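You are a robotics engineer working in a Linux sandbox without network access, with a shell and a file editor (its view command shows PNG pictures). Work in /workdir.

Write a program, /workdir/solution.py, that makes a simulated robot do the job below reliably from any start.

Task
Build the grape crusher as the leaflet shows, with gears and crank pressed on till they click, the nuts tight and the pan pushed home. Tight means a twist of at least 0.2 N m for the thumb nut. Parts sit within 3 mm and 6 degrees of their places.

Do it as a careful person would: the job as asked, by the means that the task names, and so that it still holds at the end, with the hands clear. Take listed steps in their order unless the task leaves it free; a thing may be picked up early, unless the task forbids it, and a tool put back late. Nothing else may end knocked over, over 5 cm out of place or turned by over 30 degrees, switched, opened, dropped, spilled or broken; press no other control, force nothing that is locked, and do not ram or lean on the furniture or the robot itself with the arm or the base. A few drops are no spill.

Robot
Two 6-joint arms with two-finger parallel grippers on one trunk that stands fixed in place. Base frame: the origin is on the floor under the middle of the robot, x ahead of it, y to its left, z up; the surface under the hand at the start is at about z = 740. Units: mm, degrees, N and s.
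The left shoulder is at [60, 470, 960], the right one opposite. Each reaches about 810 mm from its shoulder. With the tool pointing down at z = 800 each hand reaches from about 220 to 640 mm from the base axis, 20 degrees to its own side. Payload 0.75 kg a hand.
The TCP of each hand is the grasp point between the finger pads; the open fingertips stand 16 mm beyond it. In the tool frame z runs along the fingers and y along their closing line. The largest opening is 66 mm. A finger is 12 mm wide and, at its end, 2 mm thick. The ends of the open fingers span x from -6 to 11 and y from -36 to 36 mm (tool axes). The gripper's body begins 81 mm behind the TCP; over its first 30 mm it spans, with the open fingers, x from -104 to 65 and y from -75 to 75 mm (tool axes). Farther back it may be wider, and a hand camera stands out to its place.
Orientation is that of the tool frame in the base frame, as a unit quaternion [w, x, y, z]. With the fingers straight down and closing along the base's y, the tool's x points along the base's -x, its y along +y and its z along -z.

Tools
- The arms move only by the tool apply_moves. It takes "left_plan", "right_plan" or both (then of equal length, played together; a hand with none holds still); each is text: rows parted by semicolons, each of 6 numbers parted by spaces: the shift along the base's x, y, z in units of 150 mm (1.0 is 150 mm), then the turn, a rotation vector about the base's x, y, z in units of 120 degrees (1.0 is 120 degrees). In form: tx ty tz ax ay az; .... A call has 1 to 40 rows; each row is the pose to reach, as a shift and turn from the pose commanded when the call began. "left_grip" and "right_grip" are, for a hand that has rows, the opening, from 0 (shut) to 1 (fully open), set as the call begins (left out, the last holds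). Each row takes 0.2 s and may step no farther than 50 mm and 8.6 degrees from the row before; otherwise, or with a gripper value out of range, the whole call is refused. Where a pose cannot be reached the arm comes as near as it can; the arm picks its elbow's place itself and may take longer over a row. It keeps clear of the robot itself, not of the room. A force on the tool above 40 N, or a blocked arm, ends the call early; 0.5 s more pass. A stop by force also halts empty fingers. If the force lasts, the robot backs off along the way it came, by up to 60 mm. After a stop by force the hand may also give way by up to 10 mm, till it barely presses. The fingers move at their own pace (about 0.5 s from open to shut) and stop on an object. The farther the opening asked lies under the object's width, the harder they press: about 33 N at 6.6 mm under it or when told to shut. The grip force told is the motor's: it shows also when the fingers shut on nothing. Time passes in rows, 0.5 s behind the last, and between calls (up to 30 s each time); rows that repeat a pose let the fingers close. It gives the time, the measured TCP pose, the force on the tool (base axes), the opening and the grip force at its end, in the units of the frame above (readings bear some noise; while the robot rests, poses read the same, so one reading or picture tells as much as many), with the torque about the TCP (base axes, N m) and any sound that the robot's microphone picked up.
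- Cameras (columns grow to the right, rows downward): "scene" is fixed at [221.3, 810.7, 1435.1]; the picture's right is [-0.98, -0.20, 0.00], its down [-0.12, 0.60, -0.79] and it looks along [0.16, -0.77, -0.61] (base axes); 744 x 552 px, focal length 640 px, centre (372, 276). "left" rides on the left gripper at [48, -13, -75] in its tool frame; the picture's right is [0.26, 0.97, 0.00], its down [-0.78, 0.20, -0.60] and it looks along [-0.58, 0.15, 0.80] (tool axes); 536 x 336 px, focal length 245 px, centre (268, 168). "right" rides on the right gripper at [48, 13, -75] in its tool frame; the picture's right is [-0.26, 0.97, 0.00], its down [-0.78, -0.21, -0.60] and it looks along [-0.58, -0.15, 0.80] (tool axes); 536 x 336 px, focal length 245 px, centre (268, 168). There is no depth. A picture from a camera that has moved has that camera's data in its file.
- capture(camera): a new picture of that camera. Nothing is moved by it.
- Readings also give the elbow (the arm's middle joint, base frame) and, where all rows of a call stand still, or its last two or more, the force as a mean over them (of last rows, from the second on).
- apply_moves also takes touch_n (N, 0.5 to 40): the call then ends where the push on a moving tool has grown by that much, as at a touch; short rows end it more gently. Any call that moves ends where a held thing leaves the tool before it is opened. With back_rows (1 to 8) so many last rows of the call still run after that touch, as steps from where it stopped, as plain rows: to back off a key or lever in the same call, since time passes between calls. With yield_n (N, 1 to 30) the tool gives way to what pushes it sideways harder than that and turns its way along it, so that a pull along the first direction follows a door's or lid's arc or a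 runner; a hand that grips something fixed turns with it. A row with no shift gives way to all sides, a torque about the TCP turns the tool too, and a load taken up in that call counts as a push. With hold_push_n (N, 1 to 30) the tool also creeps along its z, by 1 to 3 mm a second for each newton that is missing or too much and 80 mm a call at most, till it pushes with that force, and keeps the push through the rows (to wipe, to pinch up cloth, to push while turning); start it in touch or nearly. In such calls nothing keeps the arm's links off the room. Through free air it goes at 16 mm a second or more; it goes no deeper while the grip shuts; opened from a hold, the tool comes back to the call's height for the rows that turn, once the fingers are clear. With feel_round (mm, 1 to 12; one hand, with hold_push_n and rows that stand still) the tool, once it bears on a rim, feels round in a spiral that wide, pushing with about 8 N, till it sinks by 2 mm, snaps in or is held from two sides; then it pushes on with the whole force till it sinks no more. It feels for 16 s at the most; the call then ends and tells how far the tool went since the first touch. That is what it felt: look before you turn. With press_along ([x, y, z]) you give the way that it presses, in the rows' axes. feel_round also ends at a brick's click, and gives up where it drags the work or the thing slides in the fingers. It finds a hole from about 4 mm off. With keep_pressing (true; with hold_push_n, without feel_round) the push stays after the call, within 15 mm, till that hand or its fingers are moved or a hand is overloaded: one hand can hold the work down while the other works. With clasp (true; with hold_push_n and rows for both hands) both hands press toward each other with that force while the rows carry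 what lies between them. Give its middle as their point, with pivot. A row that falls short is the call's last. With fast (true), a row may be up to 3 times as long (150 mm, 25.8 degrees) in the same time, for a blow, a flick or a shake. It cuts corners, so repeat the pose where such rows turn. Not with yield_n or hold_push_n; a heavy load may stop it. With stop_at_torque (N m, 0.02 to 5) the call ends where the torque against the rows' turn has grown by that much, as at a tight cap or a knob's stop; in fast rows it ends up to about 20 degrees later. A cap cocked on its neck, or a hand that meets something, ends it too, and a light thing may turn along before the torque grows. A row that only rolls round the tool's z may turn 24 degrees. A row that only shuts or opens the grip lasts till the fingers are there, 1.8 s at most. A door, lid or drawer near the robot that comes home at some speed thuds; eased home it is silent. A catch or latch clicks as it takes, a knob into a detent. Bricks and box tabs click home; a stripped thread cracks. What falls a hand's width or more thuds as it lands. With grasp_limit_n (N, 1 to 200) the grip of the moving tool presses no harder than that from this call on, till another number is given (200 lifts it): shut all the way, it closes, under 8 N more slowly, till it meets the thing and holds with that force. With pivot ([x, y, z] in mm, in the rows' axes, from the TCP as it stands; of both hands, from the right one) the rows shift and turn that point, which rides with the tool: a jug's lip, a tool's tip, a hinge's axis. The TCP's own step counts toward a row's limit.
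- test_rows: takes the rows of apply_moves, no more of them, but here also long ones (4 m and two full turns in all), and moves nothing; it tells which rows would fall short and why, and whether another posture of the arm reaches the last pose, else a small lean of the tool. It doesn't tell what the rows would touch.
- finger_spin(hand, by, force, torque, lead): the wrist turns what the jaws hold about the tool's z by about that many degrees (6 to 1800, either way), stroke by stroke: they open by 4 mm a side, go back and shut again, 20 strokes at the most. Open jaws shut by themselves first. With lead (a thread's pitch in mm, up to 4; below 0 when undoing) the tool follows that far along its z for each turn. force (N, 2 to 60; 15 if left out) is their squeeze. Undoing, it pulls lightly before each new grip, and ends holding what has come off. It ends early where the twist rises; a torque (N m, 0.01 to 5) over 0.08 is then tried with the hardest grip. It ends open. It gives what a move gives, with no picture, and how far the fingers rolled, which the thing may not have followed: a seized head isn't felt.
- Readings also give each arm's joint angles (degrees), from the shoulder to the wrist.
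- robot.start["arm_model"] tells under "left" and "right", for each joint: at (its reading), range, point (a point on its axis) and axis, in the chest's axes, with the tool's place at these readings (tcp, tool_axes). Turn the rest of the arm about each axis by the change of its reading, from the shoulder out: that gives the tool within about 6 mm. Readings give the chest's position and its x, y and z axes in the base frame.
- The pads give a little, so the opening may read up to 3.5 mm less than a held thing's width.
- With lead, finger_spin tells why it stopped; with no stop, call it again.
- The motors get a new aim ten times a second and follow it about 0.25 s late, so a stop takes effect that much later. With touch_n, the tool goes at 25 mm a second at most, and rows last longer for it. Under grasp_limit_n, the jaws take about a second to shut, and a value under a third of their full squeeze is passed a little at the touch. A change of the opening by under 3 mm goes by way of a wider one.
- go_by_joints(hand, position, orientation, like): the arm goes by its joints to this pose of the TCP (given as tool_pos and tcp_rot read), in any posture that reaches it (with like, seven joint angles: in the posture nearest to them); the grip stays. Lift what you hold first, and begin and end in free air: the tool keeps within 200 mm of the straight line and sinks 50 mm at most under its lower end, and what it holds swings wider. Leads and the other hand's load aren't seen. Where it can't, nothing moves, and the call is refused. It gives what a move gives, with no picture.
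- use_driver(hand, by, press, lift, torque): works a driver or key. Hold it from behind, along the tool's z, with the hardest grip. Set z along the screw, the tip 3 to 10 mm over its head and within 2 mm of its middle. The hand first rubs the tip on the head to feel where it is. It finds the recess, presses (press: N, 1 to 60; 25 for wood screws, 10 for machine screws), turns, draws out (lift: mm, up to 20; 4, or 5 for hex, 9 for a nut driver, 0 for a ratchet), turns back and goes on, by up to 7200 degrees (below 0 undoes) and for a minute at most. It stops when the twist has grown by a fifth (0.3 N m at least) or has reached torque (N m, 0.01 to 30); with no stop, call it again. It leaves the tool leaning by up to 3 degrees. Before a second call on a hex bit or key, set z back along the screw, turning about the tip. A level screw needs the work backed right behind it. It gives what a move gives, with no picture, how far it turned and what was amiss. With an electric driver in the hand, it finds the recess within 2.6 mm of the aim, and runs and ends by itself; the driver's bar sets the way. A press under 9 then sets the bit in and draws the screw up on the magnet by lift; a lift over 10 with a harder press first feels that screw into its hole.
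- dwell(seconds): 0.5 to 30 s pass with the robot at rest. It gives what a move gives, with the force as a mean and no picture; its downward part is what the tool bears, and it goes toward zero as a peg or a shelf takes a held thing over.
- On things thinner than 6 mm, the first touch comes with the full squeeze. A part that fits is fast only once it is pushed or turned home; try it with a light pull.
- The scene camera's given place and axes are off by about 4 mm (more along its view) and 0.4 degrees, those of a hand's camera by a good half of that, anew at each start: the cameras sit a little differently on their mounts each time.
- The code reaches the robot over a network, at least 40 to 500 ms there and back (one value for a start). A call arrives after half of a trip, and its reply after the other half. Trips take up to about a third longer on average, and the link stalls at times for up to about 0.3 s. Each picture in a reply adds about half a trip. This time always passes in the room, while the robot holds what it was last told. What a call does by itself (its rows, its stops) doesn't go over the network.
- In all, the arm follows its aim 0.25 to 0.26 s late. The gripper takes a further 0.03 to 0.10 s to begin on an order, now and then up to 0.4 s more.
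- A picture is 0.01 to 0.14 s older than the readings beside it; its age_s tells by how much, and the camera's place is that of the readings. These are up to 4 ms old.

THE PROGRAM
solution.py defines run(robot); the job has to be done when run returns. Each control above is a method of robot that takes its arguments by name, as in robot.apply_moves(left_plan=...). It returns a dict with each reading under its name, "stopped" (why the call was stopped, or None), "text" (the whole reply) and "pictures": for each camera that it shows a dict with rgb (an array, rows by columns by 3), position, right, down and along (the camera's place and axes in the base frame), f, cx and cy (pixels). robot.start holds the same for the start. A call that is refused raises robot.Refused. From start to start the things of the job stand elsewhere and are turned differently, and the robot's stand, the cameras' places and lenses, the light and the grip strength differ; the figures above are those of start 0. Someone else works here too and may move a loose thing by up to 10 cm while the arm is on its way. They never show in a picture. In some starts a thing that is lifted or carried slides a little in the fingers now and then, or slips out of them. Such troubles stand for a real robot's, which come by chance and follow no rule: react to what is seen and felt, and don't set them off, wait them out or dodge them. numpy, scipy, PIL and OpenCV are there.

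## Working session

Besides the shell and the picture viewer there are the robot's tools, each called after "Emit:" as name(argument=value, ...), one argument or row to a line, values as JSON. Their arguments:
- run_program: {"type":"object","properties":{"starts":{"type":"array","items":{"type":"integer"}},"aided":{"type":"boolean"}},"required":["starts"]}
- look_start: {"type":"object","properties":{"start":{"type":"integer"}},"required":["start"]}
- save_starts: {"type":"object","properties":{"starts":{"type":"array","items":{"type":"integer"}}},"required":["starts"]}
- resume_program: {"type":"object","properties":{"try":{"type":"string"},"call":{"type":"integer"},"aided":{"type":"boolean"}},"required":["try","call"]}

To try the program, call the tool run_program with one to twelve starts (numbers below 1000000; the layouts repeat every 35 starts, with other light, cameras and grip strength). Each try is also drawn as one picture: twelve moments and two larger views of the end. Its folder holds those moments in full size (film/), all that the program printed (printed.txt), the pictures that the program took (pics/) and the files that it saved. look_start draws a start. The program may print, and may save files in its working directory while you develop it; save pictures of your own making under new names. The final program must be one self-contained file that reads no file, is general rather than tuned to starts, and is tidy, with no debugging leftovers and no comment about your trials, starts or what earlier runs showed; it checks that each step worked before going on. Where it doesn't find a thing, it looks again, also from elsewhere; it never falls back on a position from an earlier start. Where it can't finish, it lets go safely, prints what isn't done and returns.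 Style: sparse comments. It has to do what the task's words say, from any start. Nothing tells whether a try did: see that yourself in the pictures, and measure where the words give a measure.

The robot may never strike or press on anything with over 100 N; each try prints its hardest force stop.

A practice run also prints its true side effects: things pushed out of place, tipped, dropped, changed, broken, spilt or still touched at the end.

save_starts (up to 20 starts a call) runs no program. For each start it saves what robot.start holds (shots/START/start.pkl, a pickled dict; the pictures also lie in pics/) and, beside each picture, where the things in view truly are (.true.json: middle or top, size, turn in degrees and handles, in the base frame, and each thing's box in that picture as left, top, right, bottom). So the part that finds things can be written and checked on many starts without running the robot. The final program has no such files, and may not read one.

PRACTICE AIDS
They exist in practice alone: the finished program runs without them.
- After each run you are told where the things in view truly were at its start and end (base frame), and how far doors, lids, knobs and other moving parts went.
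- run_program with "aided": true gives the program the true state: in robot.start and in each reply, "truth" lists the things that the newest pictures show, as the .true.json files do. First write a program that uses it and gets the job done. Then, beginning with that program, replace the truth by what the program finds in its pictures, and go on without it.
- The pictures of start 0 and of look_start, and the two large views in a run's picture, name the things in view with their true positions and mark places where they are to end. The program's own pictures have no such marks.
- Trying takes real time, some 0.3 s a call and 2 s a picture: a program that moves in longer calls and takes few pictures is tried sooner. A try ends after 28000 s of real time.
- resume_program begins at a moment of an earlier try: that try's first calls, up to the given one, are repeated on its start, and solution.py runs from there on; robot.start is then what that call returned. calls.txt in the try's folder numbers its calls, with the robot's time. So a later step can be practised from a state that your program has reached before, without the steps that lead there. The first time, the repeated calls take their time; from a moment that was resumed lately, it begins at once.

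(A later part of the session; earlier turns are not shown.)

View /workdir/v/a.png

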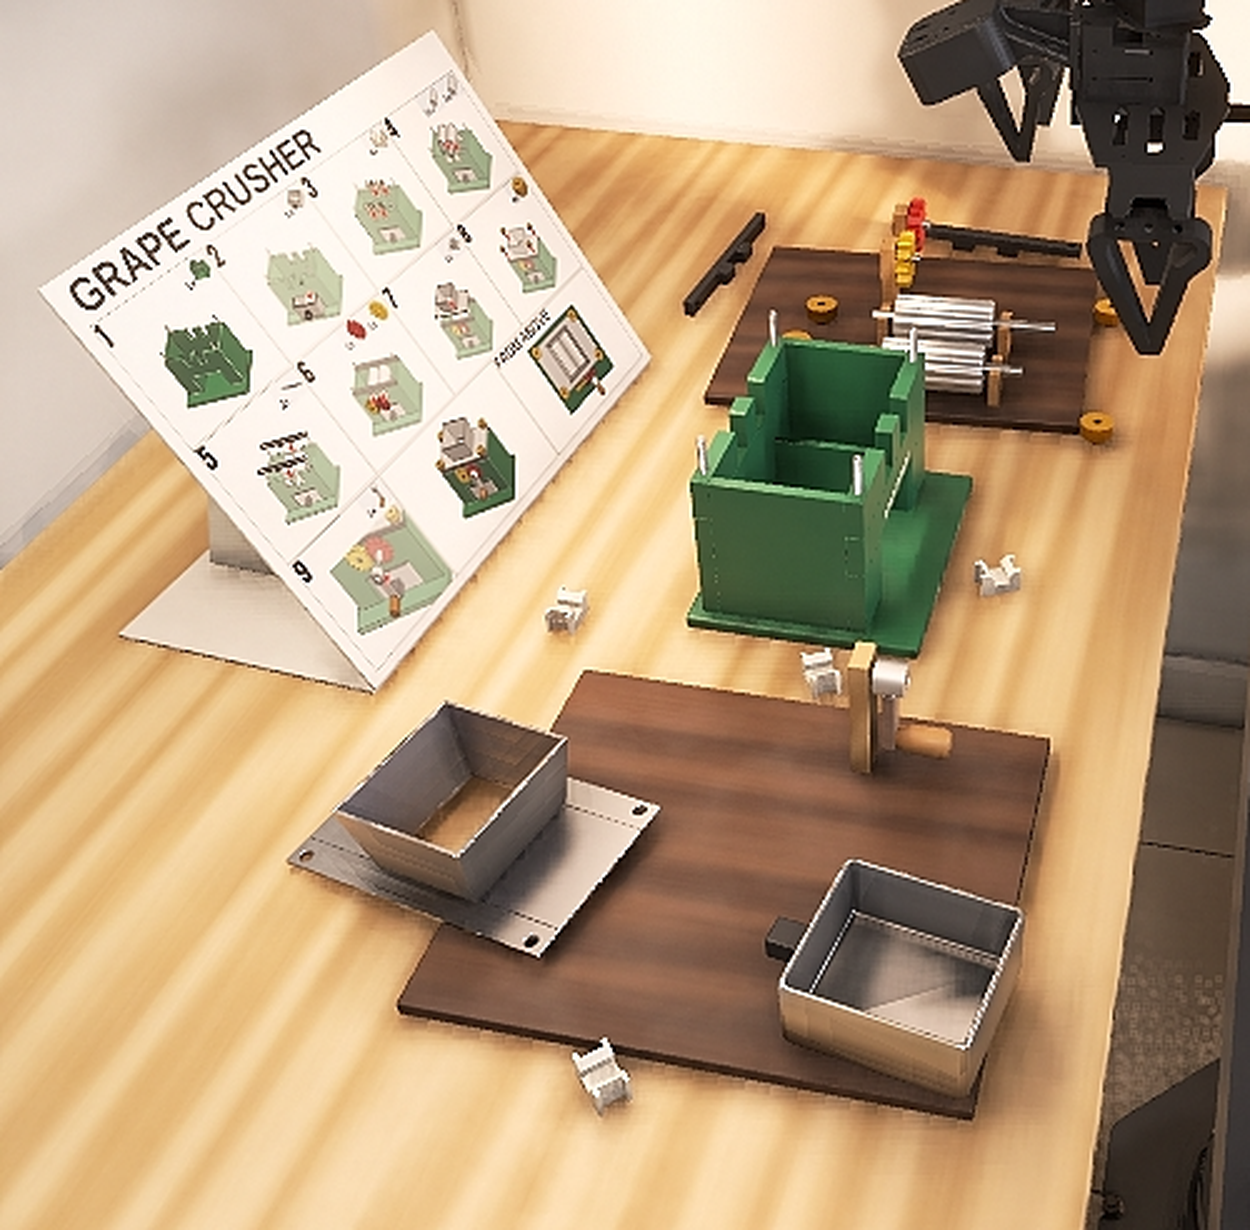

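View /workdir/v/m0.png

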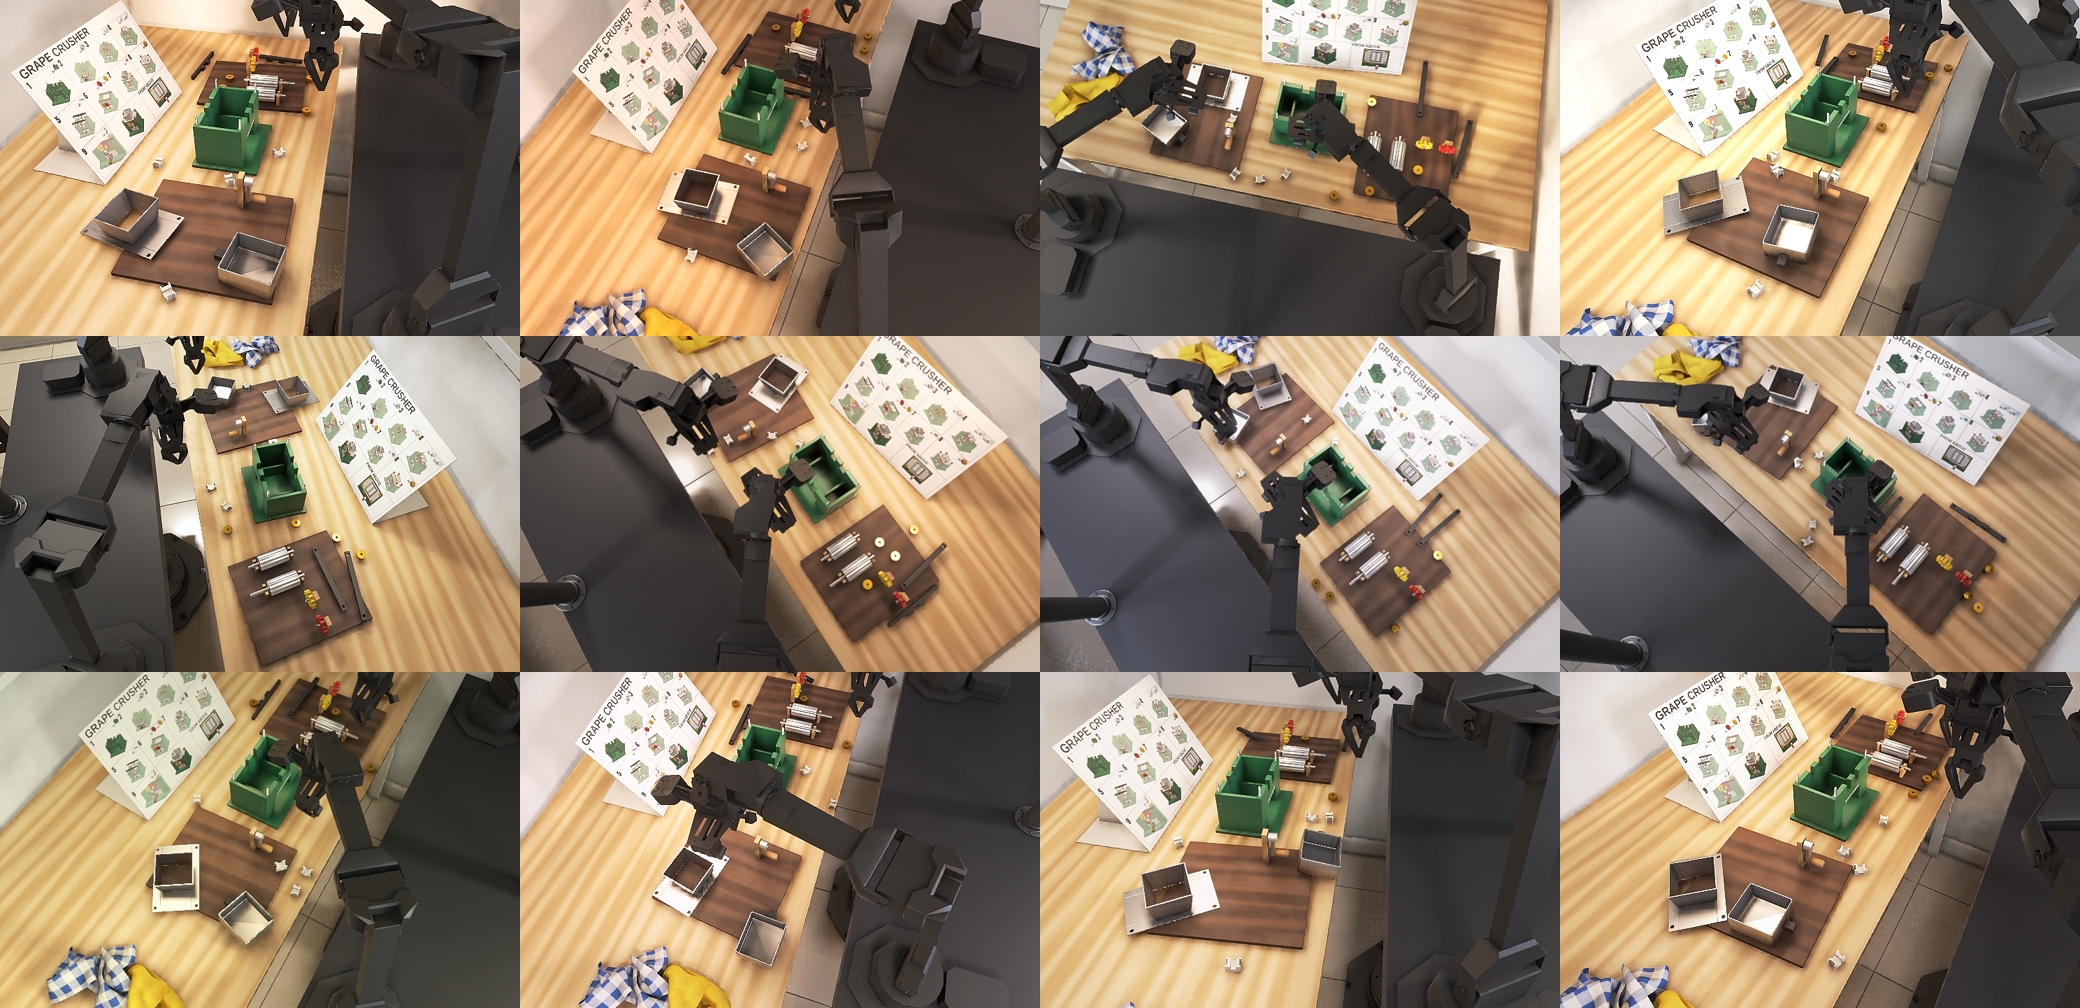

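```bash
cd /workdir; cat > tools/truth.py <<'E'
import json,glob
def truth(n):
    T={}
    for c in ('scene','left','right'):
        for t in json.load(open(f'/workdir/shots/{n}/pics/000_{c}.true.json'))['things']:
            T[(t['name'],tuple(t['centre']))]=t
    return list(T.values())
E
python3 - <<'E'
import sys; sys.path.insert(0,'tools')
from truth import *
import collections, pickle
D=collections.defaultdict(list)
for n in range(35):
    for t in truth(n): D[t['name']].append((n,[int(x) for x in t['centre']],int(t['yaw']),t['tilt']))
for k,v in D.items():
    print(k,len(v))
    print('  ',' '.join(f"{n}:({c[0]},{c[1]},{c[2]}|{y},{t})" for n,c,y,t in v))
for n in range(35):
    s=pickle.load(open(f'shots/{n}/start.pkl','rb'))
    print(n,s['pictures']['scene']['position'],s['pictures']['scene']['f'],s['pictures']['left']['f'],s['pictures']['right']['f'],s['chest position'])
E
```

```text
mash pan 35
   0:(348,315,773|81,0) 1:(360,218,773|62,0) 2:(364,336,773|-26,0) 3:(439,346,773|-170,0) 4:(425,360,773|-27,0) 5:(390,346,773|101,0) 6:(373,262,773|-66,0) 7:(385,368,770|-47,6) 8:(387,362,773|72,0) 9:(363,454,773|-3,0) 10:(326,93,771|5,12) 11:(521,324,773|-85,0) 12:(429,474,768|141,6) 13:(393,330,773|-19,0) 14:(410,359,773|-89,0) 15:(433,277,773|88,0) 16:(359,451,770|17,7) 17:(436,328,773|125,0) 18:(332,435,768|-160,7) 19:(401,430,773|-177,0) 20:(427,439,773|74,0) 21:(396,363,773|-91,0) 22:(368,446,773|42,0) 23:(302,372,770|-5,17) 24:(469,533,769|178,10) 25:(371,503,773|101,0) 26:(426,498,770|-26,6) 27:(415,462,771|-27,8) 28:(317,462,773|-165,0) 29:(345,333,773|-44,0) 30:(330,272,773|180,0) 31:(276,313,771|-179,12) 32:(385,410,773|91,0) 33:(370,277,773|-15,0) 34:(341,245,773|-128,0)
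bearing block 137
   0:(623,59,748|89,0) 0:(349,-38,748|29,0) 0:(442,83,748|-59,0) 0:(472,389,748|-45,0) 1:(385,-182,748|-125,0) 1:(485,-16,749|-16,90) 1:(370,-103,748|-151,0) 1:(512,282,754|90,29) 2:(429,167,759|164,0) 2:(303,-18,748|-22,0) 2:(274,121,757|-37,40) 2:(274,51,748|111,0) 3:(454,457,748|70,0) 3:(561,184,759|154,0) 3:(437,135,748|-99,0) 3:(600,135,748|73,0) 4:(560,121,749|3,90) 4:(332,0,748|7,0) 4:(365,-77,748|121,0) 4:(531,391,759|-42,0) 5:(541,32,748|-150,0) 5:(298,164,748|94,0) 5:(480,96,759|144,0) 5:(362,158,759|88,0) 6:(399,-106,748|-114,0) 6:(313,117,748|6,0) 6:(600,138,759|-179,0) 6:(629,17,748|50,0) 7:(464,69,752|50,44) 7:(352,-88,748|-138,0) 7:(524,43,748|139,0) 7:(306,-110,748|-24,0) 8:(311,175,748|7,0) 8:(311,234,748|99,0) 8:(672,127,748|123,0) 8:(374,196,759|-136,0) 9:(291,40,748|-92,0) 9:(398,-54,748|-119,0) 9:(373,136,748|26,0) 9:(533,130,748|-22,0) 10:(366,-45,748|2,0) 10:(437,393,748|10,0) 10:(666,107,748|-54,0) 10:(322,-54,748|100,0) 11:(434,-53,748|-75,0) 11:(418,110,748|33,0) 11:(473,82,748|-173,0) 11:(364,326,748|75,0) 12:(614,129,748|106,0) 12:(495,240,759|-117,0) 12:(337,-30,748|44,0) 12:(358,133,748|59,0) 13:(482,184,759|-106,0) 13:(621,41,748|179,0) 13:(334,209,748|6,0) 13:(492,116,749|43,90) 14:(444,443,748|-16,0) 14:(348,112,748|-169,0) 14:(596,209,759|-98,0) 14:(406,111,748|-1,0) 15:(492,174,759|25,0) 15:(375,70,756|22,34) 15:(498,358,748|33,0) 15:(348,12,748|142,0) 16:(646,111,748|13,0) 16:(510,492,748|-164,0) 16:(292,307,748|-84,0) 16:(321,64,748|50,0) 17:(360,23,748|170,0) 17:(516,148,748|0,0) 17:(343,174,759|57,0) 17:(430,468,748|42,0) 18:(268,88,748|-115,0) 18:(508,111,749|-63,90) 18:(276,26,748|102,0) 18:(581,117,748|21,0) 19:(326,13,748|-23,0) 19:(300,155,748|-171,0) 19:(477,317,759|-10,0) 20:(317,280,759|-72,0) 20:(670,318,748|-139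,0) 20:(367,111,748|117,0) 20:(311,-17,748|-15,0) 21:(674,157,748|-31,0) 21:(379,440,748|172,0) 21:(294,331,749|81,90) 21:(319,64,748|175,0) 22:(338,101,748|-56,0) 22:(519,251,759|64,0) 22:(643,334,749|89,90) 22:(286,178,748|158,0) 23:(660,113,748|-118,0) 23:(360,79,748|80,0) 23:(402,229,759|-178,0) 23:(301,30,748|-37,0) 24:(359,79,748|37,0) 24:(412,237,748|94,0) 24:(470,371,759|-49,0) 24:(353,436,759|-124,0) 25:(292,343,748|106,0) 25:(651,192,748|-81,0) 25:(385,190,748|118,0) 25:(314,135,748|176,0) 26:(442,321,759|-38,0) 26:(521,221,759|-46,0) 26:(579,219,759|-108,0) 26:(446,212,759|-106,0) 27:(366,244,759|7,0) 27:(385,307,759|-179,0) 27:(616,176,759|-118,0) 28:(623,239,748|165,0) 28:(277,254,759|51,0) 28:(615,385,748|35,0) 28:(346,152,748|-43,0) 29:(307,-101,748|141,0) 29:(303,140,749|-107,90) 29:(418,39,748|1,0) 30:(405,410,748|-76,0) 30:(624,43,748|-165,0) 30:(351,-65,748|65,0) 30:(373,92,748|-163,0) 31:(620,87,748|-149,0) 31:(460,394,748|-94,0) 31:(345,81,748|81,0) 31:(288,-98,748|-27,0) 32:(665,239,748|-15,0) 32:(300,141,748|-23,0) 32:(384,45,748|77,0) 32:(373,136,748|150,0) 33:(401,401,748|-15,0) 33:(363,16,748|85,0) 33:(339,-58,748|122,0) 33:(550,97,756|-131,35) 34:(358,-37,748|-5,0) 34:(279,-56,748|-2,0) 34:(415,96,759|12,0) 34:(479,-8,749|-78,90)
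short shaft roller 35
   0:(434,-255,776|-86,90) 1:(468,-344,776|-92,90) 2:(404,-244,776|-90,90) 3:(449,-205,776|-90,90) 4:(451,-275,776|-82,90) 5:(455,-294,776|-90,90) 6:(455,-294,776|-90,90) 7:(454,-294,776|-90,90) 8:(455,-194,776|-90,90) 9:(454,-194,776|-90,90) 10:(455,-244,776|-90,90) 11:(505,-244,776|-90,90) 12:(469,-211,776|-88,90) 13:(487,-243,776|-91,90) 14:(467,-220,776|-91,90) 15:(518,-282,776|-87,90) 16:(455,-144,776|-90,90) 17:(454,-194,776|-90,90) 18:(405,-244,776|-90,90) 19:(448,-196,776|-91,90) 20:(442,-232,776|-82,90) 21:(451,-188,776|-91,90) 22:(405,-144,776|-90,90) 23:(463,-224,776|-91,90) 24:(441,-156,776|-83,90) 25:(458,-152,776|-89,90) 26:(459,-137,776|-90,90) 27:(495,-191,776|-97,90) 28:(405,-144,776|-90,90) 29:(455,-294,776|-90,90) 30:(410,-232,776|-90,90) 31:(405,-244,776|-90,90) 32:(463,-193,776|-85,90) 33:(455,-244,776|-90,90) 34:(402,-350,776|-91,90)
long shaft roller 35
   0:(428,-326,776|-86,90) 1:(456,-413,776|-92,90) 2:(394,-314,776|-90,90) 3:(439,-275,776|-90,90) 4:(451,-346,776|-82,90) 5:(445,-364,776|-90,90) 6:(445,-364,776|-90,90) 7:(444,-364,776|-90,90) 8:(444,-264,776|-90,90) 9:(444,-264,776|-90,90) 10:(444,-314,776|-90,90) 11:(495,-314,776|-90,90) 12:(461,-282,776|-88,90) 13:(476,-313,776|-91,90) 14:(456,-289,776|-91,90) 15:(512,-353,776|-87,90) 16:(445,-214,776|-90,90) 17:(444,-264,776|-90,90) 18:(394,-314,776|-90,90) 19:(437,-266,776|-91,90) 20:(441,-303,776|-82,90) 21:(439,-258,776|-91,90) 22:(394,-214,776|-90,90) 23:(452,-293,776|-91,90) 24:(440,-227,776|-83,90) 25:(449,-222,776|-89,90) 26:(449,-207,776|-90,90) 27:(477,-260,776|-97,90) 28:(395,-214,776|-90,90) 29:(445,-364,776|-90,90) 30:(400,-302,776|-90,90) 31:(395,-314,776|-90,90) 32:(460,-264,776|-85,90) 33:(445,-314,776|-90,90) 34:(391,-420,776|-91,90)
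clamp bar 70
   0:(443,-521,749|176,0) 0:(664,-437,747|-94,90) 1:(442,-275,749|-178,0) 1:(665,-358,749|86,0) 2:(638,-359,750|-179,1) 2:(477,-497,749|173,0) 3:(693,-351,749|-75,0) 3:(628,-219,760|-92,0) 4:(587,-356,760|-82,0) 4:(649,-388,760|83,0) 5:(536,-541,747|-177,90) 5:(622,-465,760|8,0) 6:(701,-403,750|-180,1) 6:(694,-344,750|-171,1) 7:(495,-226,749|-179,0) 7:(675,-432,749|95,180) 8:(585,-346,760|88,0) 8:(692,-292,747|-88,90) 9:(649,-172,749|-90,0) 9:(559,-468,749|-20,0) 10:(641,-432,757|135,11) 10:(316,-485,749|-92,0) 11:(721,-392,749|-86,0) 11:(493,-502,755|92,10) 12:(376,-493,749|-163,0) 12:(697,-229,749|-95,180) 13:(591,-311,760|89,0) 13:(506,-541,749|-15,0) 14:(589,-320,760|-91,0) 14:(693,-300,750|155,1) 15:(401,-363,749|-87,0) 15:(755,-416,750|-120,1) 16:(585,-326,760|89,0) 16:(620,-242,760|-90,0) 17:(578,-292,760|-90,0) 17:(620,-292,760|-90,0) 18:(528,-342,760|-90,0) 18:(607,-359,750|-69,3) 19:(573,-326,760|-91,0) 19:(612,-296,760|-91,0) 20:(677,-343,749|83,0) 20:(619,-306,760|-82,0) 21:(572,-289,760|-91,0) 21:(615,-371,760|-89,0) 22:(495,-328,760|164,0) 22:(663,-236,750|18,1) 23:(699,-345,750|4,1) 23:(651,-204,757|-109,11) 24:(576,-238,760|-83,0) 24:(687,-198,750|-177,1) 25:(402,-375,760|172,0) 25:(627,-223,760|-92,0) 26:(576,-158,760|79,0) 26:(624,-235,760|-90,0) 27:(605,-304,760|-97,0) 27:(676,-173,757|89,11) 28:(473,-382,750|-180,42) 28:(657,-258,749|-125,0) 29:(383,-590,749|144,0) 29:(696,-453,750|4,1) 30:(506,-512,749|16,0) 30:(579,-379,760|-143,0) 31:(363,-508,749|-171,0) 31:(586,-274,760|85,0) 32:(530,-461,749|-178,0) 32:(685,-320,747|-84,90) 33:(585,-368,760|93,0) 33:(513,-519,749|-161,0) 34:(569,-567,760|-175,0) 34:(585,-254,749|99,0)
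hopper 35
   0:(601,258,775|-15,6) 1:(561,136,776|7,0) 2:(518,241,776|-91,0) 3:(661,331,774|42,5) 4:(680,311,774|-168,5) 5:(600,237,776|21,0) 6:(576,334,776|-107,6) 7:(618,263,776|-67,0) 8:(590,349,776|-57,0) 9:(587,362,776|-103,0) 10:(607,279,776|-148,0) 11:(696,334,776|133,0) 12:(637,340,776|-71,0) 13:(620,357,776|-6,0) 14:(653,336,774|148,5) 15:(676,257,776|173,0) 16:(500,326,776|6,0) 17:(619,295,776|179,0) 18:(539,341,776|58,0) 19:(651,317,776|176,0) 20:(552,305,776|-99,0) 21:(549,281,776|-91,0) 22:(593,442,776|-170,0) 23:(580,342,776|-176,0) 24:(630,367,776|166,0) 25:(561,415,776|63,0) 26:(575,359,776|83,0) 27:(591,327,776|-143,0) 28:(483,327,776|-97,0) 29:(561,303,776|-96,0) 30:(528,318,776|-76,0) 31:(493,231,776|64,0) 32:(572,248,776|94,0) 33:(622,318,776|-164,0) 34:(514,217,776|71,0)
gear 70
   0:(490,-388,795|-86,90) 0:(494,-452,795|-86,90) 1:(512,-481,795|-92,90) 1:(510,-545,795|-92,90) 2:(452,-380,795|-90,90) 2:(452,-444,795|-90,90) 3:(498,-341,795|-90,90) 3:(498,-405,795|-90,90) 4:(517,-404,795|-82,90) 4:(526,-467,795|-82,90) 5:(503,-430,795|-90,90) 5:(503,-494,795|-90,90) 6:(503,-430,795|-90,90) 6:(503,-494,795|-90,90) 7:(502,-430,795|-90,90) 7:(503,-494,795|-90,90) 8:(502,-330,795|-90,90) 8:(502,-394,795|-90,90) 9:(502,-330,795|-90,90) 9:(502,-394,795|-90,90) 10:(502,-380,795|-90,90) 10:(502,-444,795|-90,90) 11:(553,-380,795|-90,90) 11:(553,-444,795|-90,90) 12:(521,-346,795|-88,90) 12:(523,-410,795|-88,90) 13:(532,-380,795|-91,90) 13:(530,-444,795|-91,90) 14:(513,-356,795|-91,90) 14:(512,-420,795|-91,90) 15:(574,-416,795|-87,90) 15:(577,-479,795|-87,90) 16:(503,-280,795|-90,90) 16:(503,-344,795|-90,90) 17:(503,-330,795|-90,90) 17:(503,-394,795|-90,90) 18:(453,-380,795|-90,90) 18:(453,-444,795|-90,90) 19:(494,-333,795|-91,90) 19:(493,-397,795|-91,90) 20:(508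,-360,795|-82,90) 20:(517,-423,795|-82,90) 21:(495,-325,795|-91,90) 21:(494,-389,795|-91,90) 22:(453,-280,795|-90,90) 22:(452,-344,795|-90,90) 23:(509,-360,795|-91,90) 23:(508,-424,795|-91,90) 24:(506,-285,795|-83,90) 24:(514,-349,795|-83,90) 25:(509,-287,795|-89,90) 25:(510,-351,795|-89,90) 26:(507,-273,795|-90,90) 26:(507,-337,795|-90,90) 27:(526,-332,795|-97,90) 27:(518,-396,795|-97,90) 28:(453,-280,795|-90,90) 28:(453,-344,795|-90,90) 29:(503,-430,795|-90,90) 29:(503,-494,795|-90,90) 30:(458,-368,795|-90,90) 30:(459,-432,795|-90,90) 31:(453,-380,795|-90,90) 31:(453,-444,795|-90,90) 32:(524,-324,795|-85,90) 32:(529,-388,795|-85,90) 33:(503,-380,795|-90,90) 33:(503,-444,795|-90,90) 34:(448,-486,795|-91,90) 34:(448,-550,795|-91,90)
crank 35
   0:(366,153,798|-90,90) 1:(382,52,798|-90,90) 2:(357,156,798|-91,90) 3:(416,203,798|-90,90) 4:(445,170,798|-85,90) 5:(407,135,798|-94,90) 6:(450,104,798|-86,90) 7:(459,125,798|-84,90) 8:(434,175,798|-88,90) 9:(413,254,798|-97,90) 10:(413,124,798|-86,90) 11:(508,159,798|-85,90) 12:(434,210,798|-89,90) 13:(426,184,798|-97,90) 14:(410,192,798|-89,90) 15:(460,97,798|-93,90) 16:(439,218,798|-82,90) 17:(416,203,798|-90,90) 18:(343,168,798|-90,90) 19:(433,246,798|-93,90) 20:(382,240,798|-99,90) 21:(389,196,798|-91,90) 22:(401,270,798|-83,90) 23:(384,171,798|-92,90) 24:(411,296,798|-97,90) 25:(380,305,798|-98,90) 26:(398,248,798|-99,90) 27:(435,227,798|-97,90) 28:(335,268,798|-98,90) 29:(393,133,798|-96,90) 30:(366,153,798|-90,90) 31:(366,153,798|-90,90) 32:(416,203,798|-90,90) 33:(429,145,798|-90,90) 34:(347,70,798|-98,90)
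thumb nut 108
   0:(304,-232,748|-22,0) 0:(560,-285,759|-61,0) 0:(315,-414,748|32,0) 1:(306,-510,748|-43,0) 1:(311,-571,748|134,0) 1:(589,-495,759|-79,0) 2:(561,-218,759|95,0) 2:(300,-255,759|-29,0) 2:(271,-162,748|140,0) 3:(589,-353,759|19,0) 3:(301,-421,748|129,0) 3:(394,-74,748|25,0) 4:(699,-312,748|-113,0) 4:(650,-249,748|156,0) 4:(355,-154,748|16,0) 5:(667,-371,748|-169,0) 5:(572,-399,759|-128,0) 5:(558,-344,759|156,0) 6:(306,-355,748|-84,0) 6:(398,-535,752|179,90) 6:(635,-460,759|-125,0) 7:(488,-532,751|179,54) 7:(367,-237,748|-127,0) 7:(584,-533,751|137,51) 8:(713,-256,748|145,0) 8:(300,-203,748|22,0) 8:(373,-487,748|19,0) 9:(697,-256,748|110,0) 9:(316,-375,748|0,0) 9:(301,-188,748|-58,0) 10:(452,-431,759|-87,0) 10:(532,-508,748|77,0) 10:(579,-185,748|-11,0) 11:(391,-244,759|7,0) 11:(379,-287,751|-21,50) 11:(406,-184,748|-148,0) 12:(615,-301,759|81,0) 12:(643,-443,752|16,56) 12:(382,-409,759|-164,0) 13:(586,-489,752|-8,90) 13:(306,-190,748|-63,0) 13:(307,-453,748|134,0) 14:(321,-257,748|90,0) 14:(304,-316,748|81,0) 14:(336,-465,748|31,0) 15:(667,-462,759|59,0) 15:(668,-298,759|-128,0) 15:(673,-369,759|-83,0) 16:(710,-200,748|-104,0) 16:(313,-335,748|-55,0) 16:(328,15,748|55,0) 17:(310,-170,748|-15,0) 17:(690,-319,748|53,0) 17:(299,-228,748|47,0) 18:(519,-485,748|29,0) 18:(365,-189,748|176,0) 18:(419,-489,748|-30,0) 19:(591,-130,748|-96,0) 19:(659,-253,748|90,0) 19:(375,-23,748|-69,0) 19:(358,-341,759|-14,0) 20:(349,-92,748|-40,0) 20:(434,-480,752|12,90) 20:(328,-345,752|-83,90) 21:(354,-341,759|-6,0) 21:(404,-311,759|-164,0) 21:(354,-476,748|-90,0) 22:(453,-87,748|90,0) 22:(327,-422,748|173,0) 22:(451,-421,748|-134,0) 23:(377,-16,748|130,0) 23:(394,-133,748|-157,0) 23:(549,-133,748|89,0) 24:(521,-392,748|51,0) 24:(363,-298,759|-107,0) 24:(326,-121,748|-20,0) 25:(384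,37,748|101,0) 25:(417,-438,748|-8,0) 25:(332,-15,748|157,0) 26:(306,-164,748|137,0) 26:(561,-304,759|-157,0) 26:(294,-265,748|-117,0) 27:(293,-449,748|-165,0) 27:(503,-436,748|52,0) 27:(316,-379,748|148,0) 27:(300,-259,748|-144,0) 28:(548,-200,759|-178,0) 28:(383,-443,748|-172,0) 28:(280,-286,751|64,53) 29:(561,-241,748|178,0) 29:(355,-205,748|-26,0) 29:(662,-254,748|-58,0) 29:(581,-373,759|-71,0) 30:(296,-81,748|76,0) 30:(277,-517,748|-39,0) 30:(571,-274,759|-177,0) 31:(514,-271,759|33,0) 31:(278,-202,748|121,0) 31:(445,-188,748|142,0) 32:(378,-332,759|-57,0) 32:(531,-356,759|-26,0) 32:(587,-379,759|-112,0) 33:(591,-187,748|-121,0) 33:(653,-327,748|176,0) 33:(317,-417,748|21,0) 34:(434,-283,748|-24,0) 34:(398,-504,759|93,0) 34:(292,-615,748|84,0)
0 [ 221.3  810.7 1435.1] 640.3 245.2 245.2 [-0.2, -0.2, 960.1]
1 [ 148.   680.7 1904.5] 758.3 245.2 245.2 [-0.1, 0.1, 960.0]
2 [ -42.5 -126.  2200.4] 758.3 245.2 245.2 [0.0, 0.1, 960.1]
3 [ 164.9  781.  1510.6] 631.8 245.2 245.2 [0.1, 0.0, 960.0]
4 [ 334.2 -605.6 1720.9] 525.9 245.2 245.2 [-0.1, 0.0, 960.0]
5 [ 259.5 -278.7 1896.9] 565.7 245.2 245.2 [0.0, 0.0, 960.1]
6 [ 232.8 -301.2 1854.6] 515.2 245.2 245.2 [-0.1, 0.0, 959.9]
7 [  57.  -379.4 2197.4] 758.3 245.2 245.2 [0.0, -0.0, 960.1]
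8 [ 122.4  727.7 1971. ] 758.3 245.2 245.2 [0.1, 0.1, 960.1]
9 [ 253.8  676.2 1709.4] 572.4 245.2 245.2 [0.2, -0.1, 960.0]
10 [ 248.8  771.6 1416.2] 591.5 245.2 245.2 [-0.1, -0.2, 959.9]
11 [ 206.5  674.3 1507.6] 614.8 245.2 245.2 [0.1, 0.0, 960.0]
12 [ 142.  -226.2 1896.2] 523.4 245.2 245.2 [-0.2, -0.2, 960.1]
13 [ 200.2  581.2 1686.8] 634.2 245.2 245.2 [-0.1, 0.1, 960.0]
14 [ 112.6 -474.5 1710.2] 491.3 245.2 245.2 [-0.0, 0.1, 960.1]
15 [ 360.8  584.3 1644.6] 611.8 245.2 245.2 [0.1, -0.0, 960.0]
16 [-4.0000e-01 -4.1140e+02  1.7173e+03] 626.4 245.2 245.2 [-0.2, 0.0, 960.0]
17 [ 192.  665. 1635.] 614.5 245.2 245.2 [0.1, 0.0, 960.0]
18 [  58.4 -222.1 1887. ] 699.3 245.2 245.2 [-0.1, 0.2, 960.0]
19 [-256.4 -553.8 1860.5] 758.3 245.2 245.2 [0.0, -0.1, 960.0]
20 [-478.7 1069.7 1992.5] 758.3 245.2 245.2 [-0.0, 0.0, 960.0]
21 [  19.7 -520.2 1691.3] 560.0 245.2 245.2 [-0.0, -0.0, 959.9]
22 [ 168.9    7.5 1882.2] 613.2 245.2 245.2 [0.1, -0.0, 960.0]
23 [ 235.4 -232.1 1880.7] 590.7 245.2 245.2 [0.1, 0.2, 960.0]
24 [-160.6 1179.7 1408.5] 758.3 245.2 245.2 [0.1, 0.1, 960.0]
25 [ 189.1  964.6 1243.6] 602.3 245.2 245.2 [-0.1, 0.2, 960.0]
26 [-212.4  871.  1756.7] 758.3 245.2 245.2 [0.1, -0.1, 960.1]
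27 [ 214.9  656.  1693. ] 563.7 245.2 245.2 [-0.1, -0.0, 960.0]
28 [  50.2  -17.7 1859.5] 608.8 245.2 245.2 [-0.1, 0.0, 960.2]
29 [ -49.6 -139.6 2223.6] 758.3 245.2 245.2 [0.0, 0.1, 960.1]
30 [ 155.8 -266.8 1900.6] 548.5 245.2 245.2 [0.0, -0.0, 960.1]
31 [ 108.3  764.8 1940.8] 758.3 245.2 245.2 [-0.0, -0.0, 959.9]
32 [  63.9  519.9 1693.8] 636.0 245.2 245.2 [0.0, 0.1, 959.9]
33 [  28.3 -546.8 1730.8] 522.1 245.2 245.2 [-0.0, 0.1, 959.8]
34 [ 234.8  685.5 1433. ] 592.0 245.2 245.2 [-0.1, -0.0, 960.1]
```

View /workdir/v/m1.png

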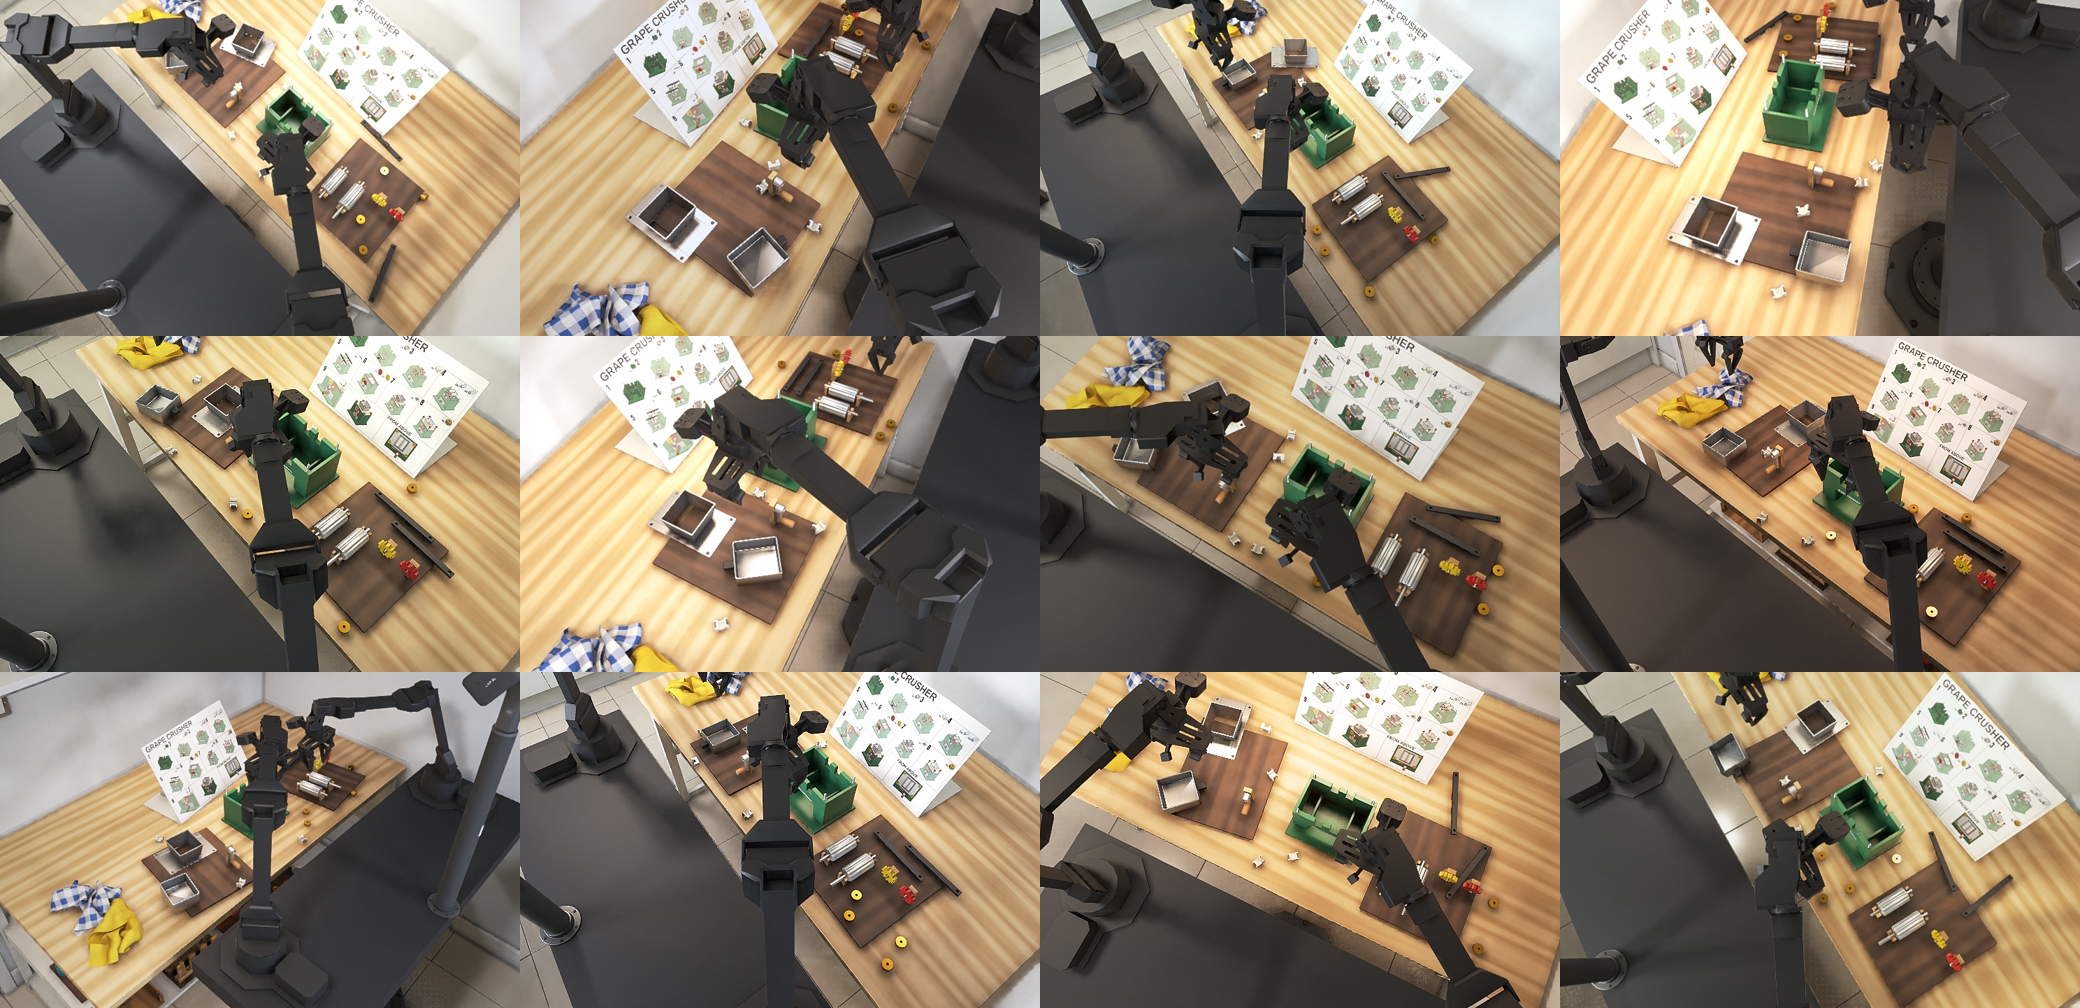

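```bash
cd /workdir; python3 - <<'E'
import pickle,numpy as np
s=pickle.load(open('shots/0/start.pkl','rb'))
c=s['pictures']['scene']
def ray(c,u,v): return c['along']+c['right']*(u-c['cx'])/c['f']+c['down']*(v-c['cy'])/c['f']
def hit(c,u,v,z):
    d=ray(c,u,v); return c['position']+d*(z-c['position'][2])/d[2]
def P(x,y): return (x/2.5,60+y/2.5)
for n,p,z in [('bl',P(374,692),740),('br',P(652,357),740),('f1',P(687,625),740),('f2',P(920,655),740),('f3',P(972,476),748)]:
    print(n,hit(c,*p,z))
for z in (900,950,1000,1050):
    print(z,hit(c,*P(38,288),z),hit(c,*P(433,31),z))
for z in (840,860,880,900):
    print(z,hit(c,*P(692,478),z),hit(c,*P(880,502),z),hit(c,*P(925,360),z))
E
```

```text
bl [715.799401   155.63992137 740.        ]
br [ 680.65813929 -266.40965037  740.        ]
f1 [542.77692195  53.69178188 740.        ]
f2 [385.04584161  51.49061792 740.        ]
f3 [ 386.58432267 -141.32005342  748.        ]
900 [1018.03208608  -19.51747533  900.        ] [ 969.53121956 -529.26847311  900.        ]
950 [943.58505879  58.05844276 950.        ] [ 899.61613644 -404.06117792  950.        ]
1000 [ 869.1380315   135.63436084 1000.        ] [ 829.70105331 -278.85388273 1000.        ]
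1050 [ 794.6910042   213.21027892 1050.        ] [ 759.78597019 -153.64658754 1050.        ]
840 [539.45640678  24.60858747 840.        ] [415.81143105  25.46513097 840.        ] [ 423.10123915 -146.88640565  840.        ]
860 [528.76387085  51.0273881  860.        ] [409.27433035  51.85514505 860.        ] [ 416.31914407 -114.70403611  860.        ]
880 [518.07133491  77.44618872 880.        ] [402.73722966  78.24515913 880.        ] [409.53704899 -82.52166657 880.        ]
900 [507.37879897 103.86498934 900.        ] [396.20012897 104.63517322 900.        ] [402.75495391 -50.33929703 900.        ]
```

Emit:
look_start(
  start=22,
)

```text
time: 0.0
left_tool_pos: [397.6, 376.6, 1062.1]
left_tcp_rot: [-0.011, 0.001, 1.0, 0.003]
left_force: [1.0, -0.9, -0.9]
left_wrist_torque: [0.0, -0.02, 0.0]
left_gripper_width: 65.6
left_grip_force: 0.0
left_joint angles: [15.5, -0.9, 0.0, 90.8, 0.0, 91.4, 15.4]
left_elbow: [113.8, 451.5, 1261.0]
right_tool_pos: [346.7, -57.3, 983.8]
right_tcp_rot: [-0.007, -0.003, 1.0, -0.009]
right_force: [-0.5, -0.1, -0.1]
right_wrist_torque: [-0.02, 0.0, 0.0]
right_gripper_width: 65.9
right_grip_force: 0.1
right_joint angles: [55.2, 31.4, 0.0, 58.9, 0.1, 91.0, 54.7]
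right_elbow: [176.7, -299.4, 1184.6]
chest position: [0.1, -0.0, 960.0]
chest axes: [[1.0, 0.0, 0.0], [0.0, 1.0, 0.0], [0.0, 0.0, 1.0]]
pictures: runs/003_start22/pics/000_scene.png, runs/003_start22/pics/000_right.png, runs/003_start22/pics/000_left.png
```

View /workdir/runs/003_start22/pics/000_scene.png

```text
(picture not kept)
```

```bash
cd /workdir; mkdir -p src; cat > src/x_base.py <<'E'
import math
import time
import pickle
import numpy as np
import cv2
from scipy.spatial.transform import Rotation as Rot

DOWN = np.diag([-1.0, 1.0, -1.0])

def rot(axis, deg):
    a = np.asarray({'x': (1,0,0), 'y': (0,1,0), 'z': (0,0,1)}[axis] if isinstance(axis, str) else axis, float)
    return Rot.from_rotvec(a / np.linalg.norm(a) * math.radians(deg)).as_matrix()
def qmat(q):
    return Rot.from_quat([q[1], q[2], q[3], q[0]]).as_matrix()
def rvec(R):
    return np.degrees(Rot.from_matrix(R).as_rotvec())
def rmat(v):
    return Rot.from_rotvec(np.radians(v)).as_matrix()

class X:
    def __init__(s, robot):
        s.r = robot; s.last = robot.start; s.log = []; s.n = 0
    def pose(s, h):
        return np.array(s.last[h + '_tool_pos']), qmat(s.last[h + '_tcp_rot'])
    def call(s, name, **k):
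        t = time.time()
        r = getattr(s.r, name)(**k)
        if 'left_tool_pos' in r: s.last = r
        s.dt = time.time() - t
        return r
    def rel(s, h, d, w=(0,0,0), step=30, astep=8, hold=1, **k):
        d = np.array(d, float); w = np.array(w, float)
        n = max(1, int(math.ceil(max(np.linalg.norm(d) / step, np.linalg.norm(w) / astep))))
        rows = [np.r_[d / 150, w / 120] * min(1, (i + 1) / n) for i in range(n + hold)]
        return s.call('apply_moves', **{h + '_plan': '; '.join(' '.join('%.5f' % x for x in r) for r in rows)}, **k)
    def go(s, h, p, R, **k):
        p0, R0 = s.pose(h)
        r = s.rel(h, np.array(p) - p0, rvec(R @ R0.T), **k)
        p1, R1 = s.pose(h)
        print(h, 'go', np.round(p, 1), 'err', np.round(p1 - p, 1), np.round(rvec(R1 @ R.T), 1), r['stopped'], list(r['pictures']), 'F', r[h + '_force'], 'j', r[h + '_joint angles'], 't', r['time'], round(s.dt, 2))
        return r
    def snap(s, cam, name=None):
        r = s.call('capture', camera=cam)
        rec = dict(r['pictures'][cam]); rec['cam'] = cam; rec['read'] = {k: v for k, v in s.last.items() if k not in ('pictures', 'arm_model')}
        rec['truth'] = r.get('truth')
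        name = name or 'p%03d' % s.n
        s.n += 1
        pickle.dump(rec, open(name + '.pkl', 'wb'))
        cv2.imwrite(name + '.png', rec['rgb'][:, :, ::-1])
        print('snap', name, round(s.dt, 2))
        return r
    def camgo(s, h, c, R, **k):
        off = np.array([48, -13 if h == 'left' else 13, -75.0])
        return s.go(h, np.array(c) - R @ off, R, **k)
    def look(s, h, target, dist, R, **k):
        off = np.array([48, -13 if h == 'left' else 13, -75.0])
        d = R @ (-off / np.linalg.norm(off))
        return s.camgo(h, np.array(target) - d * dist, R, **k)
E
cat > src/e1.py <<'E'

def run(robot):
    x = X(robot)
    x.go('left', [300, 350, 1050], DOWN)
    print(x.last['text'])
    r = x.snap('scene'); print(r['text']); print(r.keys())
    bl = np.array([716, 156, 740.]); br = np.array([681, -266, 740.]); up = np.array([150, -12, 260.])
    R = rot('y', -25) @ DOWN
    x.go('right', [520, -200, 1020], R)
    for v, us in ((0.72, (0.875, 0.625, 0.375, 0.125)), (0.46, (0.125, 0.375, 0.625, 0.875)), (0.18, (0.85, 0.5, 0.17))):
        for u in us:
            t = bl + (br - bl) * u + up * v
            x.look('right', t, 135 if v > 0.3 else 150, R if v > 0.3 else rot('y', -5) @ DOWN)
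            x.snap('right')
    x.go('right', [580, 0, 1000], DOWN)
E
cat src/x_base.py src/e1.py > solution.py
```

```text
(no output)
```

Emit:
run_program(
  starts=[0],
  aided=true,
)

```text
start 0: the program ran to its end; ended at 20 s after 26 calls; force stops 0; side effects: none; picture: runs/004_start0/film.png
truly, at the start (base frame, mm): mash pan middle [348.0, 315.0, 773.0], turned 81.0 degrees; bearing block middle [623.0, 59.0, 748.0], turned 89.0 degrees; bearing block middle [349.0, -38.0, 748.0], turned 29.0 degrees; bearing block middle [442.0, 83.0, 748.0], turned -59.0 degrees; bearing block middle [472.0, 389.0, 748.0], turned -45.0 degrees; short shaft roller middle [434.0, -255.0, 776.0], turned -86.0 degrees; long shaft roller middle [428.0, -326.0, 776.0], turned -86.0 degrees; clamp bar middle [443.0, -521.0, 749.0], turned 176.0 degrees; clamp bar middle [664.0, -437.0, 747.0], turned -94.0 degrees; hopper middle [601.0, 258.0, 775.0], turned -15.0 degrees; gear middle [490.0, -388.0, 795.0], turned -86.0 degrees; gear middle [494.0, -452.0, 795.0], turned -86.0 degrees; crank middle [366.0, 153.0, 798.0], turned -90.0 degrees; thumb nut middle [304.0, -232.0, 748.0], turned -22.0 degrees; thumb nut middle [560.0, -285.0, 759.0], turned -61.0 degrees; thumb nut middle [315.0, -414.0, 748.0], turned 32.0 degrees
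truly, at the end (base frame, mm): mash pan middle [348.0, 315.0, 773.0], turned 81.0 degrees; bearing block middle [623.0, 59.0, 748.0], turned 89.0 degrees; bearing block middle [349.0, -38.0, 748.0], turned 29.0 degrees; bearing block middle [442.0, 83.0, 748.0], turned -59.0 degrees; bearing block middle [472.0, 389.0, 748.0], turned -45.0 degrees; short shaft roller middle [434.0, -255.0, 776.0], turned -86.0 degrees; clamp bar middle [443.0, -521.0, 749.0], turned 176.0 degrees; clamp bar middle [664.0, -437.0, 747.0], turned -94.0 degrees; hopper middle [601.0, 258.0, 775.0], turned -15.0 degrees; crank middle [366.0, 153.0, 798.0], turned -90.0 degrees; thumb nut middle [304.0, -232.0, 748.0], turned -22.0 degrees; thumb nut middle [315.0, -414.0, 748.0], turned 32.0 degrees; grape crusher leaflet middle [793.0, -65.0, 873.0], turned -95.0 degrees; crusher frame middle [465.0, -50.0, 811.0], turned -90.0 degrees; roller board middle [475.0, -351.0, 775.0], turned -86.0 degrees; hopper board middle [440.0, 242.0, 787.0], turned -90.0 degrees
, 41.2]
right_elbow: [143.2, -391.1, 1241.2]
left joints allow a turn about the tool's z of: [200.0, -140.0]
chest position: [-0.2, -0.2, 960.1]
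chest axes: [[1.0, 0.0, 0.0], [0.0, 1.0, 0.0], [0.0, 0.0, 1.0]]
snap p000 1.56
taken
dict_keys(['stopped', 'text', 'taken', 'truth', 'pictures'])
right go [ 520 -200 1020] err [-2.4  0.7 -2.2] [-0.   0.4  0.6] None [] F [-4.9, -2.7, -0.1] j [35.8, 20.9, 0.0, 72.9, -15.1, 66.6, 38.7] t 4.9 2.44
right go [ 755.8 -215.4  951.1] err [-102.3    7.2   31.2] [ 0.6 -0.4  0. ] None [] F [-2.5, 0.1, 1.0] j [27.1, 58.0, 0.0, 13.6, -10.9, 85.4, 25.8] t 6.8 2.13
snap p001 1.09
right go [ 764.5 -109.9  951.1] err [-111.6  -98.4   25.5] [0.2 0.3 0. ] None [] F [-1.9, -0.3, -0.5] j [27.1, 58.5, 0.0, 13.5, -10.8, 85.7, 25.7] t 8.0 1.16
snap p002 1.81
right go [773.3  -4.4 951.1] err [-120.2 -203.9   25.2] [ 0.2  0.3 -0.1] None [] F [-2.3, -0.7, -0.7] j [27.1, 58.7, 0.0, 13.2, -10.8, 85.8, 25.8] t 9.2 1.17
snap p003 1.2
right go [782.  101.1 951.1] err [-128.3 -309.3   22.4] [ 0.2  0.4 -0.2] None [] F [-1.7, -0.4, 1.4] j [27.1, 59.1, 0.0, 12.9, -10.9, 85.8, 26.0] t 10.4 1.26
snap p004 1.15
right go [743.  104.2 883.5] err [ -89.1 -312.1   91.3] [ 0.3  0.2 -0.2] None [] F [-2.2, 0.6, 1.4] j [27.1, 59.1, 0.0, 12.7, -10.9, 85.8, 26.0] t 11.6 1.25
snap p005 1.08
right go [734.3  -1.3 883.5] err [ -79.9 -206.1   89.9] [ 0.4  0.2 -0.3] None [] F [-1.3, -2.0, 0.3] j [27.1, 59.4, 0.0, 12.6, -10.9, 85.7, 26.0] t 12.8 1.14
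snap p006 1.15
right go [ 725.5 -106.8  883.5] err [-70.9 -98.6  87.3] [ 0.4  0.  -0. ] None [] F [-1.3, -0.9, 1.8] j [27.3, 59.7, 0.0, 12.4, -10.9, 85.5, 26.1] t 14.0 1.67
snap p007 1.06
right go [ 716.8 -212.3  883.5] err [-60.3   8.   79.5] [0.2 0.2 0. ] None [] F [-2.1, -1.5, 1.2] j [27.3, 60.5, 0.0, 12.3, -10.9, 84.9, 26.2] t 15.2 1.13
snap p008 1.06
right go [ 677.  -196.2  833.8] err [-19.9  -6.7 118.7] [  0.2 -19.1   0.1] None [] F [0.7, 0.0, -1.1] j [27.3, 61.7, 0.0, 11.8, -10.6, 84.8, 26.0] t 16.4 1.2
snap p009 1.06
right go [689.3 -48.5 833.8] err [ -33.4 -154.5  111.9] [ -0.  -18.3   0.2] None [] F [1.0, 0.5, -0.5] j [27.3, 62.3, 0.0, 11.8, -10.4, 85.1, 26.0] t 17.6 1.13
snap p010 1.1
right go [700.8  90.8 833.8] err [ -44.5 -291.9  104.1] [  0.2 -17.8   0.2] None [] F [1.8, 0.7, -1.7] j [27.3, 62.6, 0.0, 12.7, -10.0, 84.3, 26.2] t 18.8 1.24
snap p011 1.56
right go [ 580    0 1000] err [  75.  -201.9  -60.5] [  0.2 -22.7  -0.1] None [] F [3.6, 2.0, -2.0] j [27.3, 60.7, 0.0, 16.0, -10.0, 82.9, 26.8] t 20.0 1.15
```

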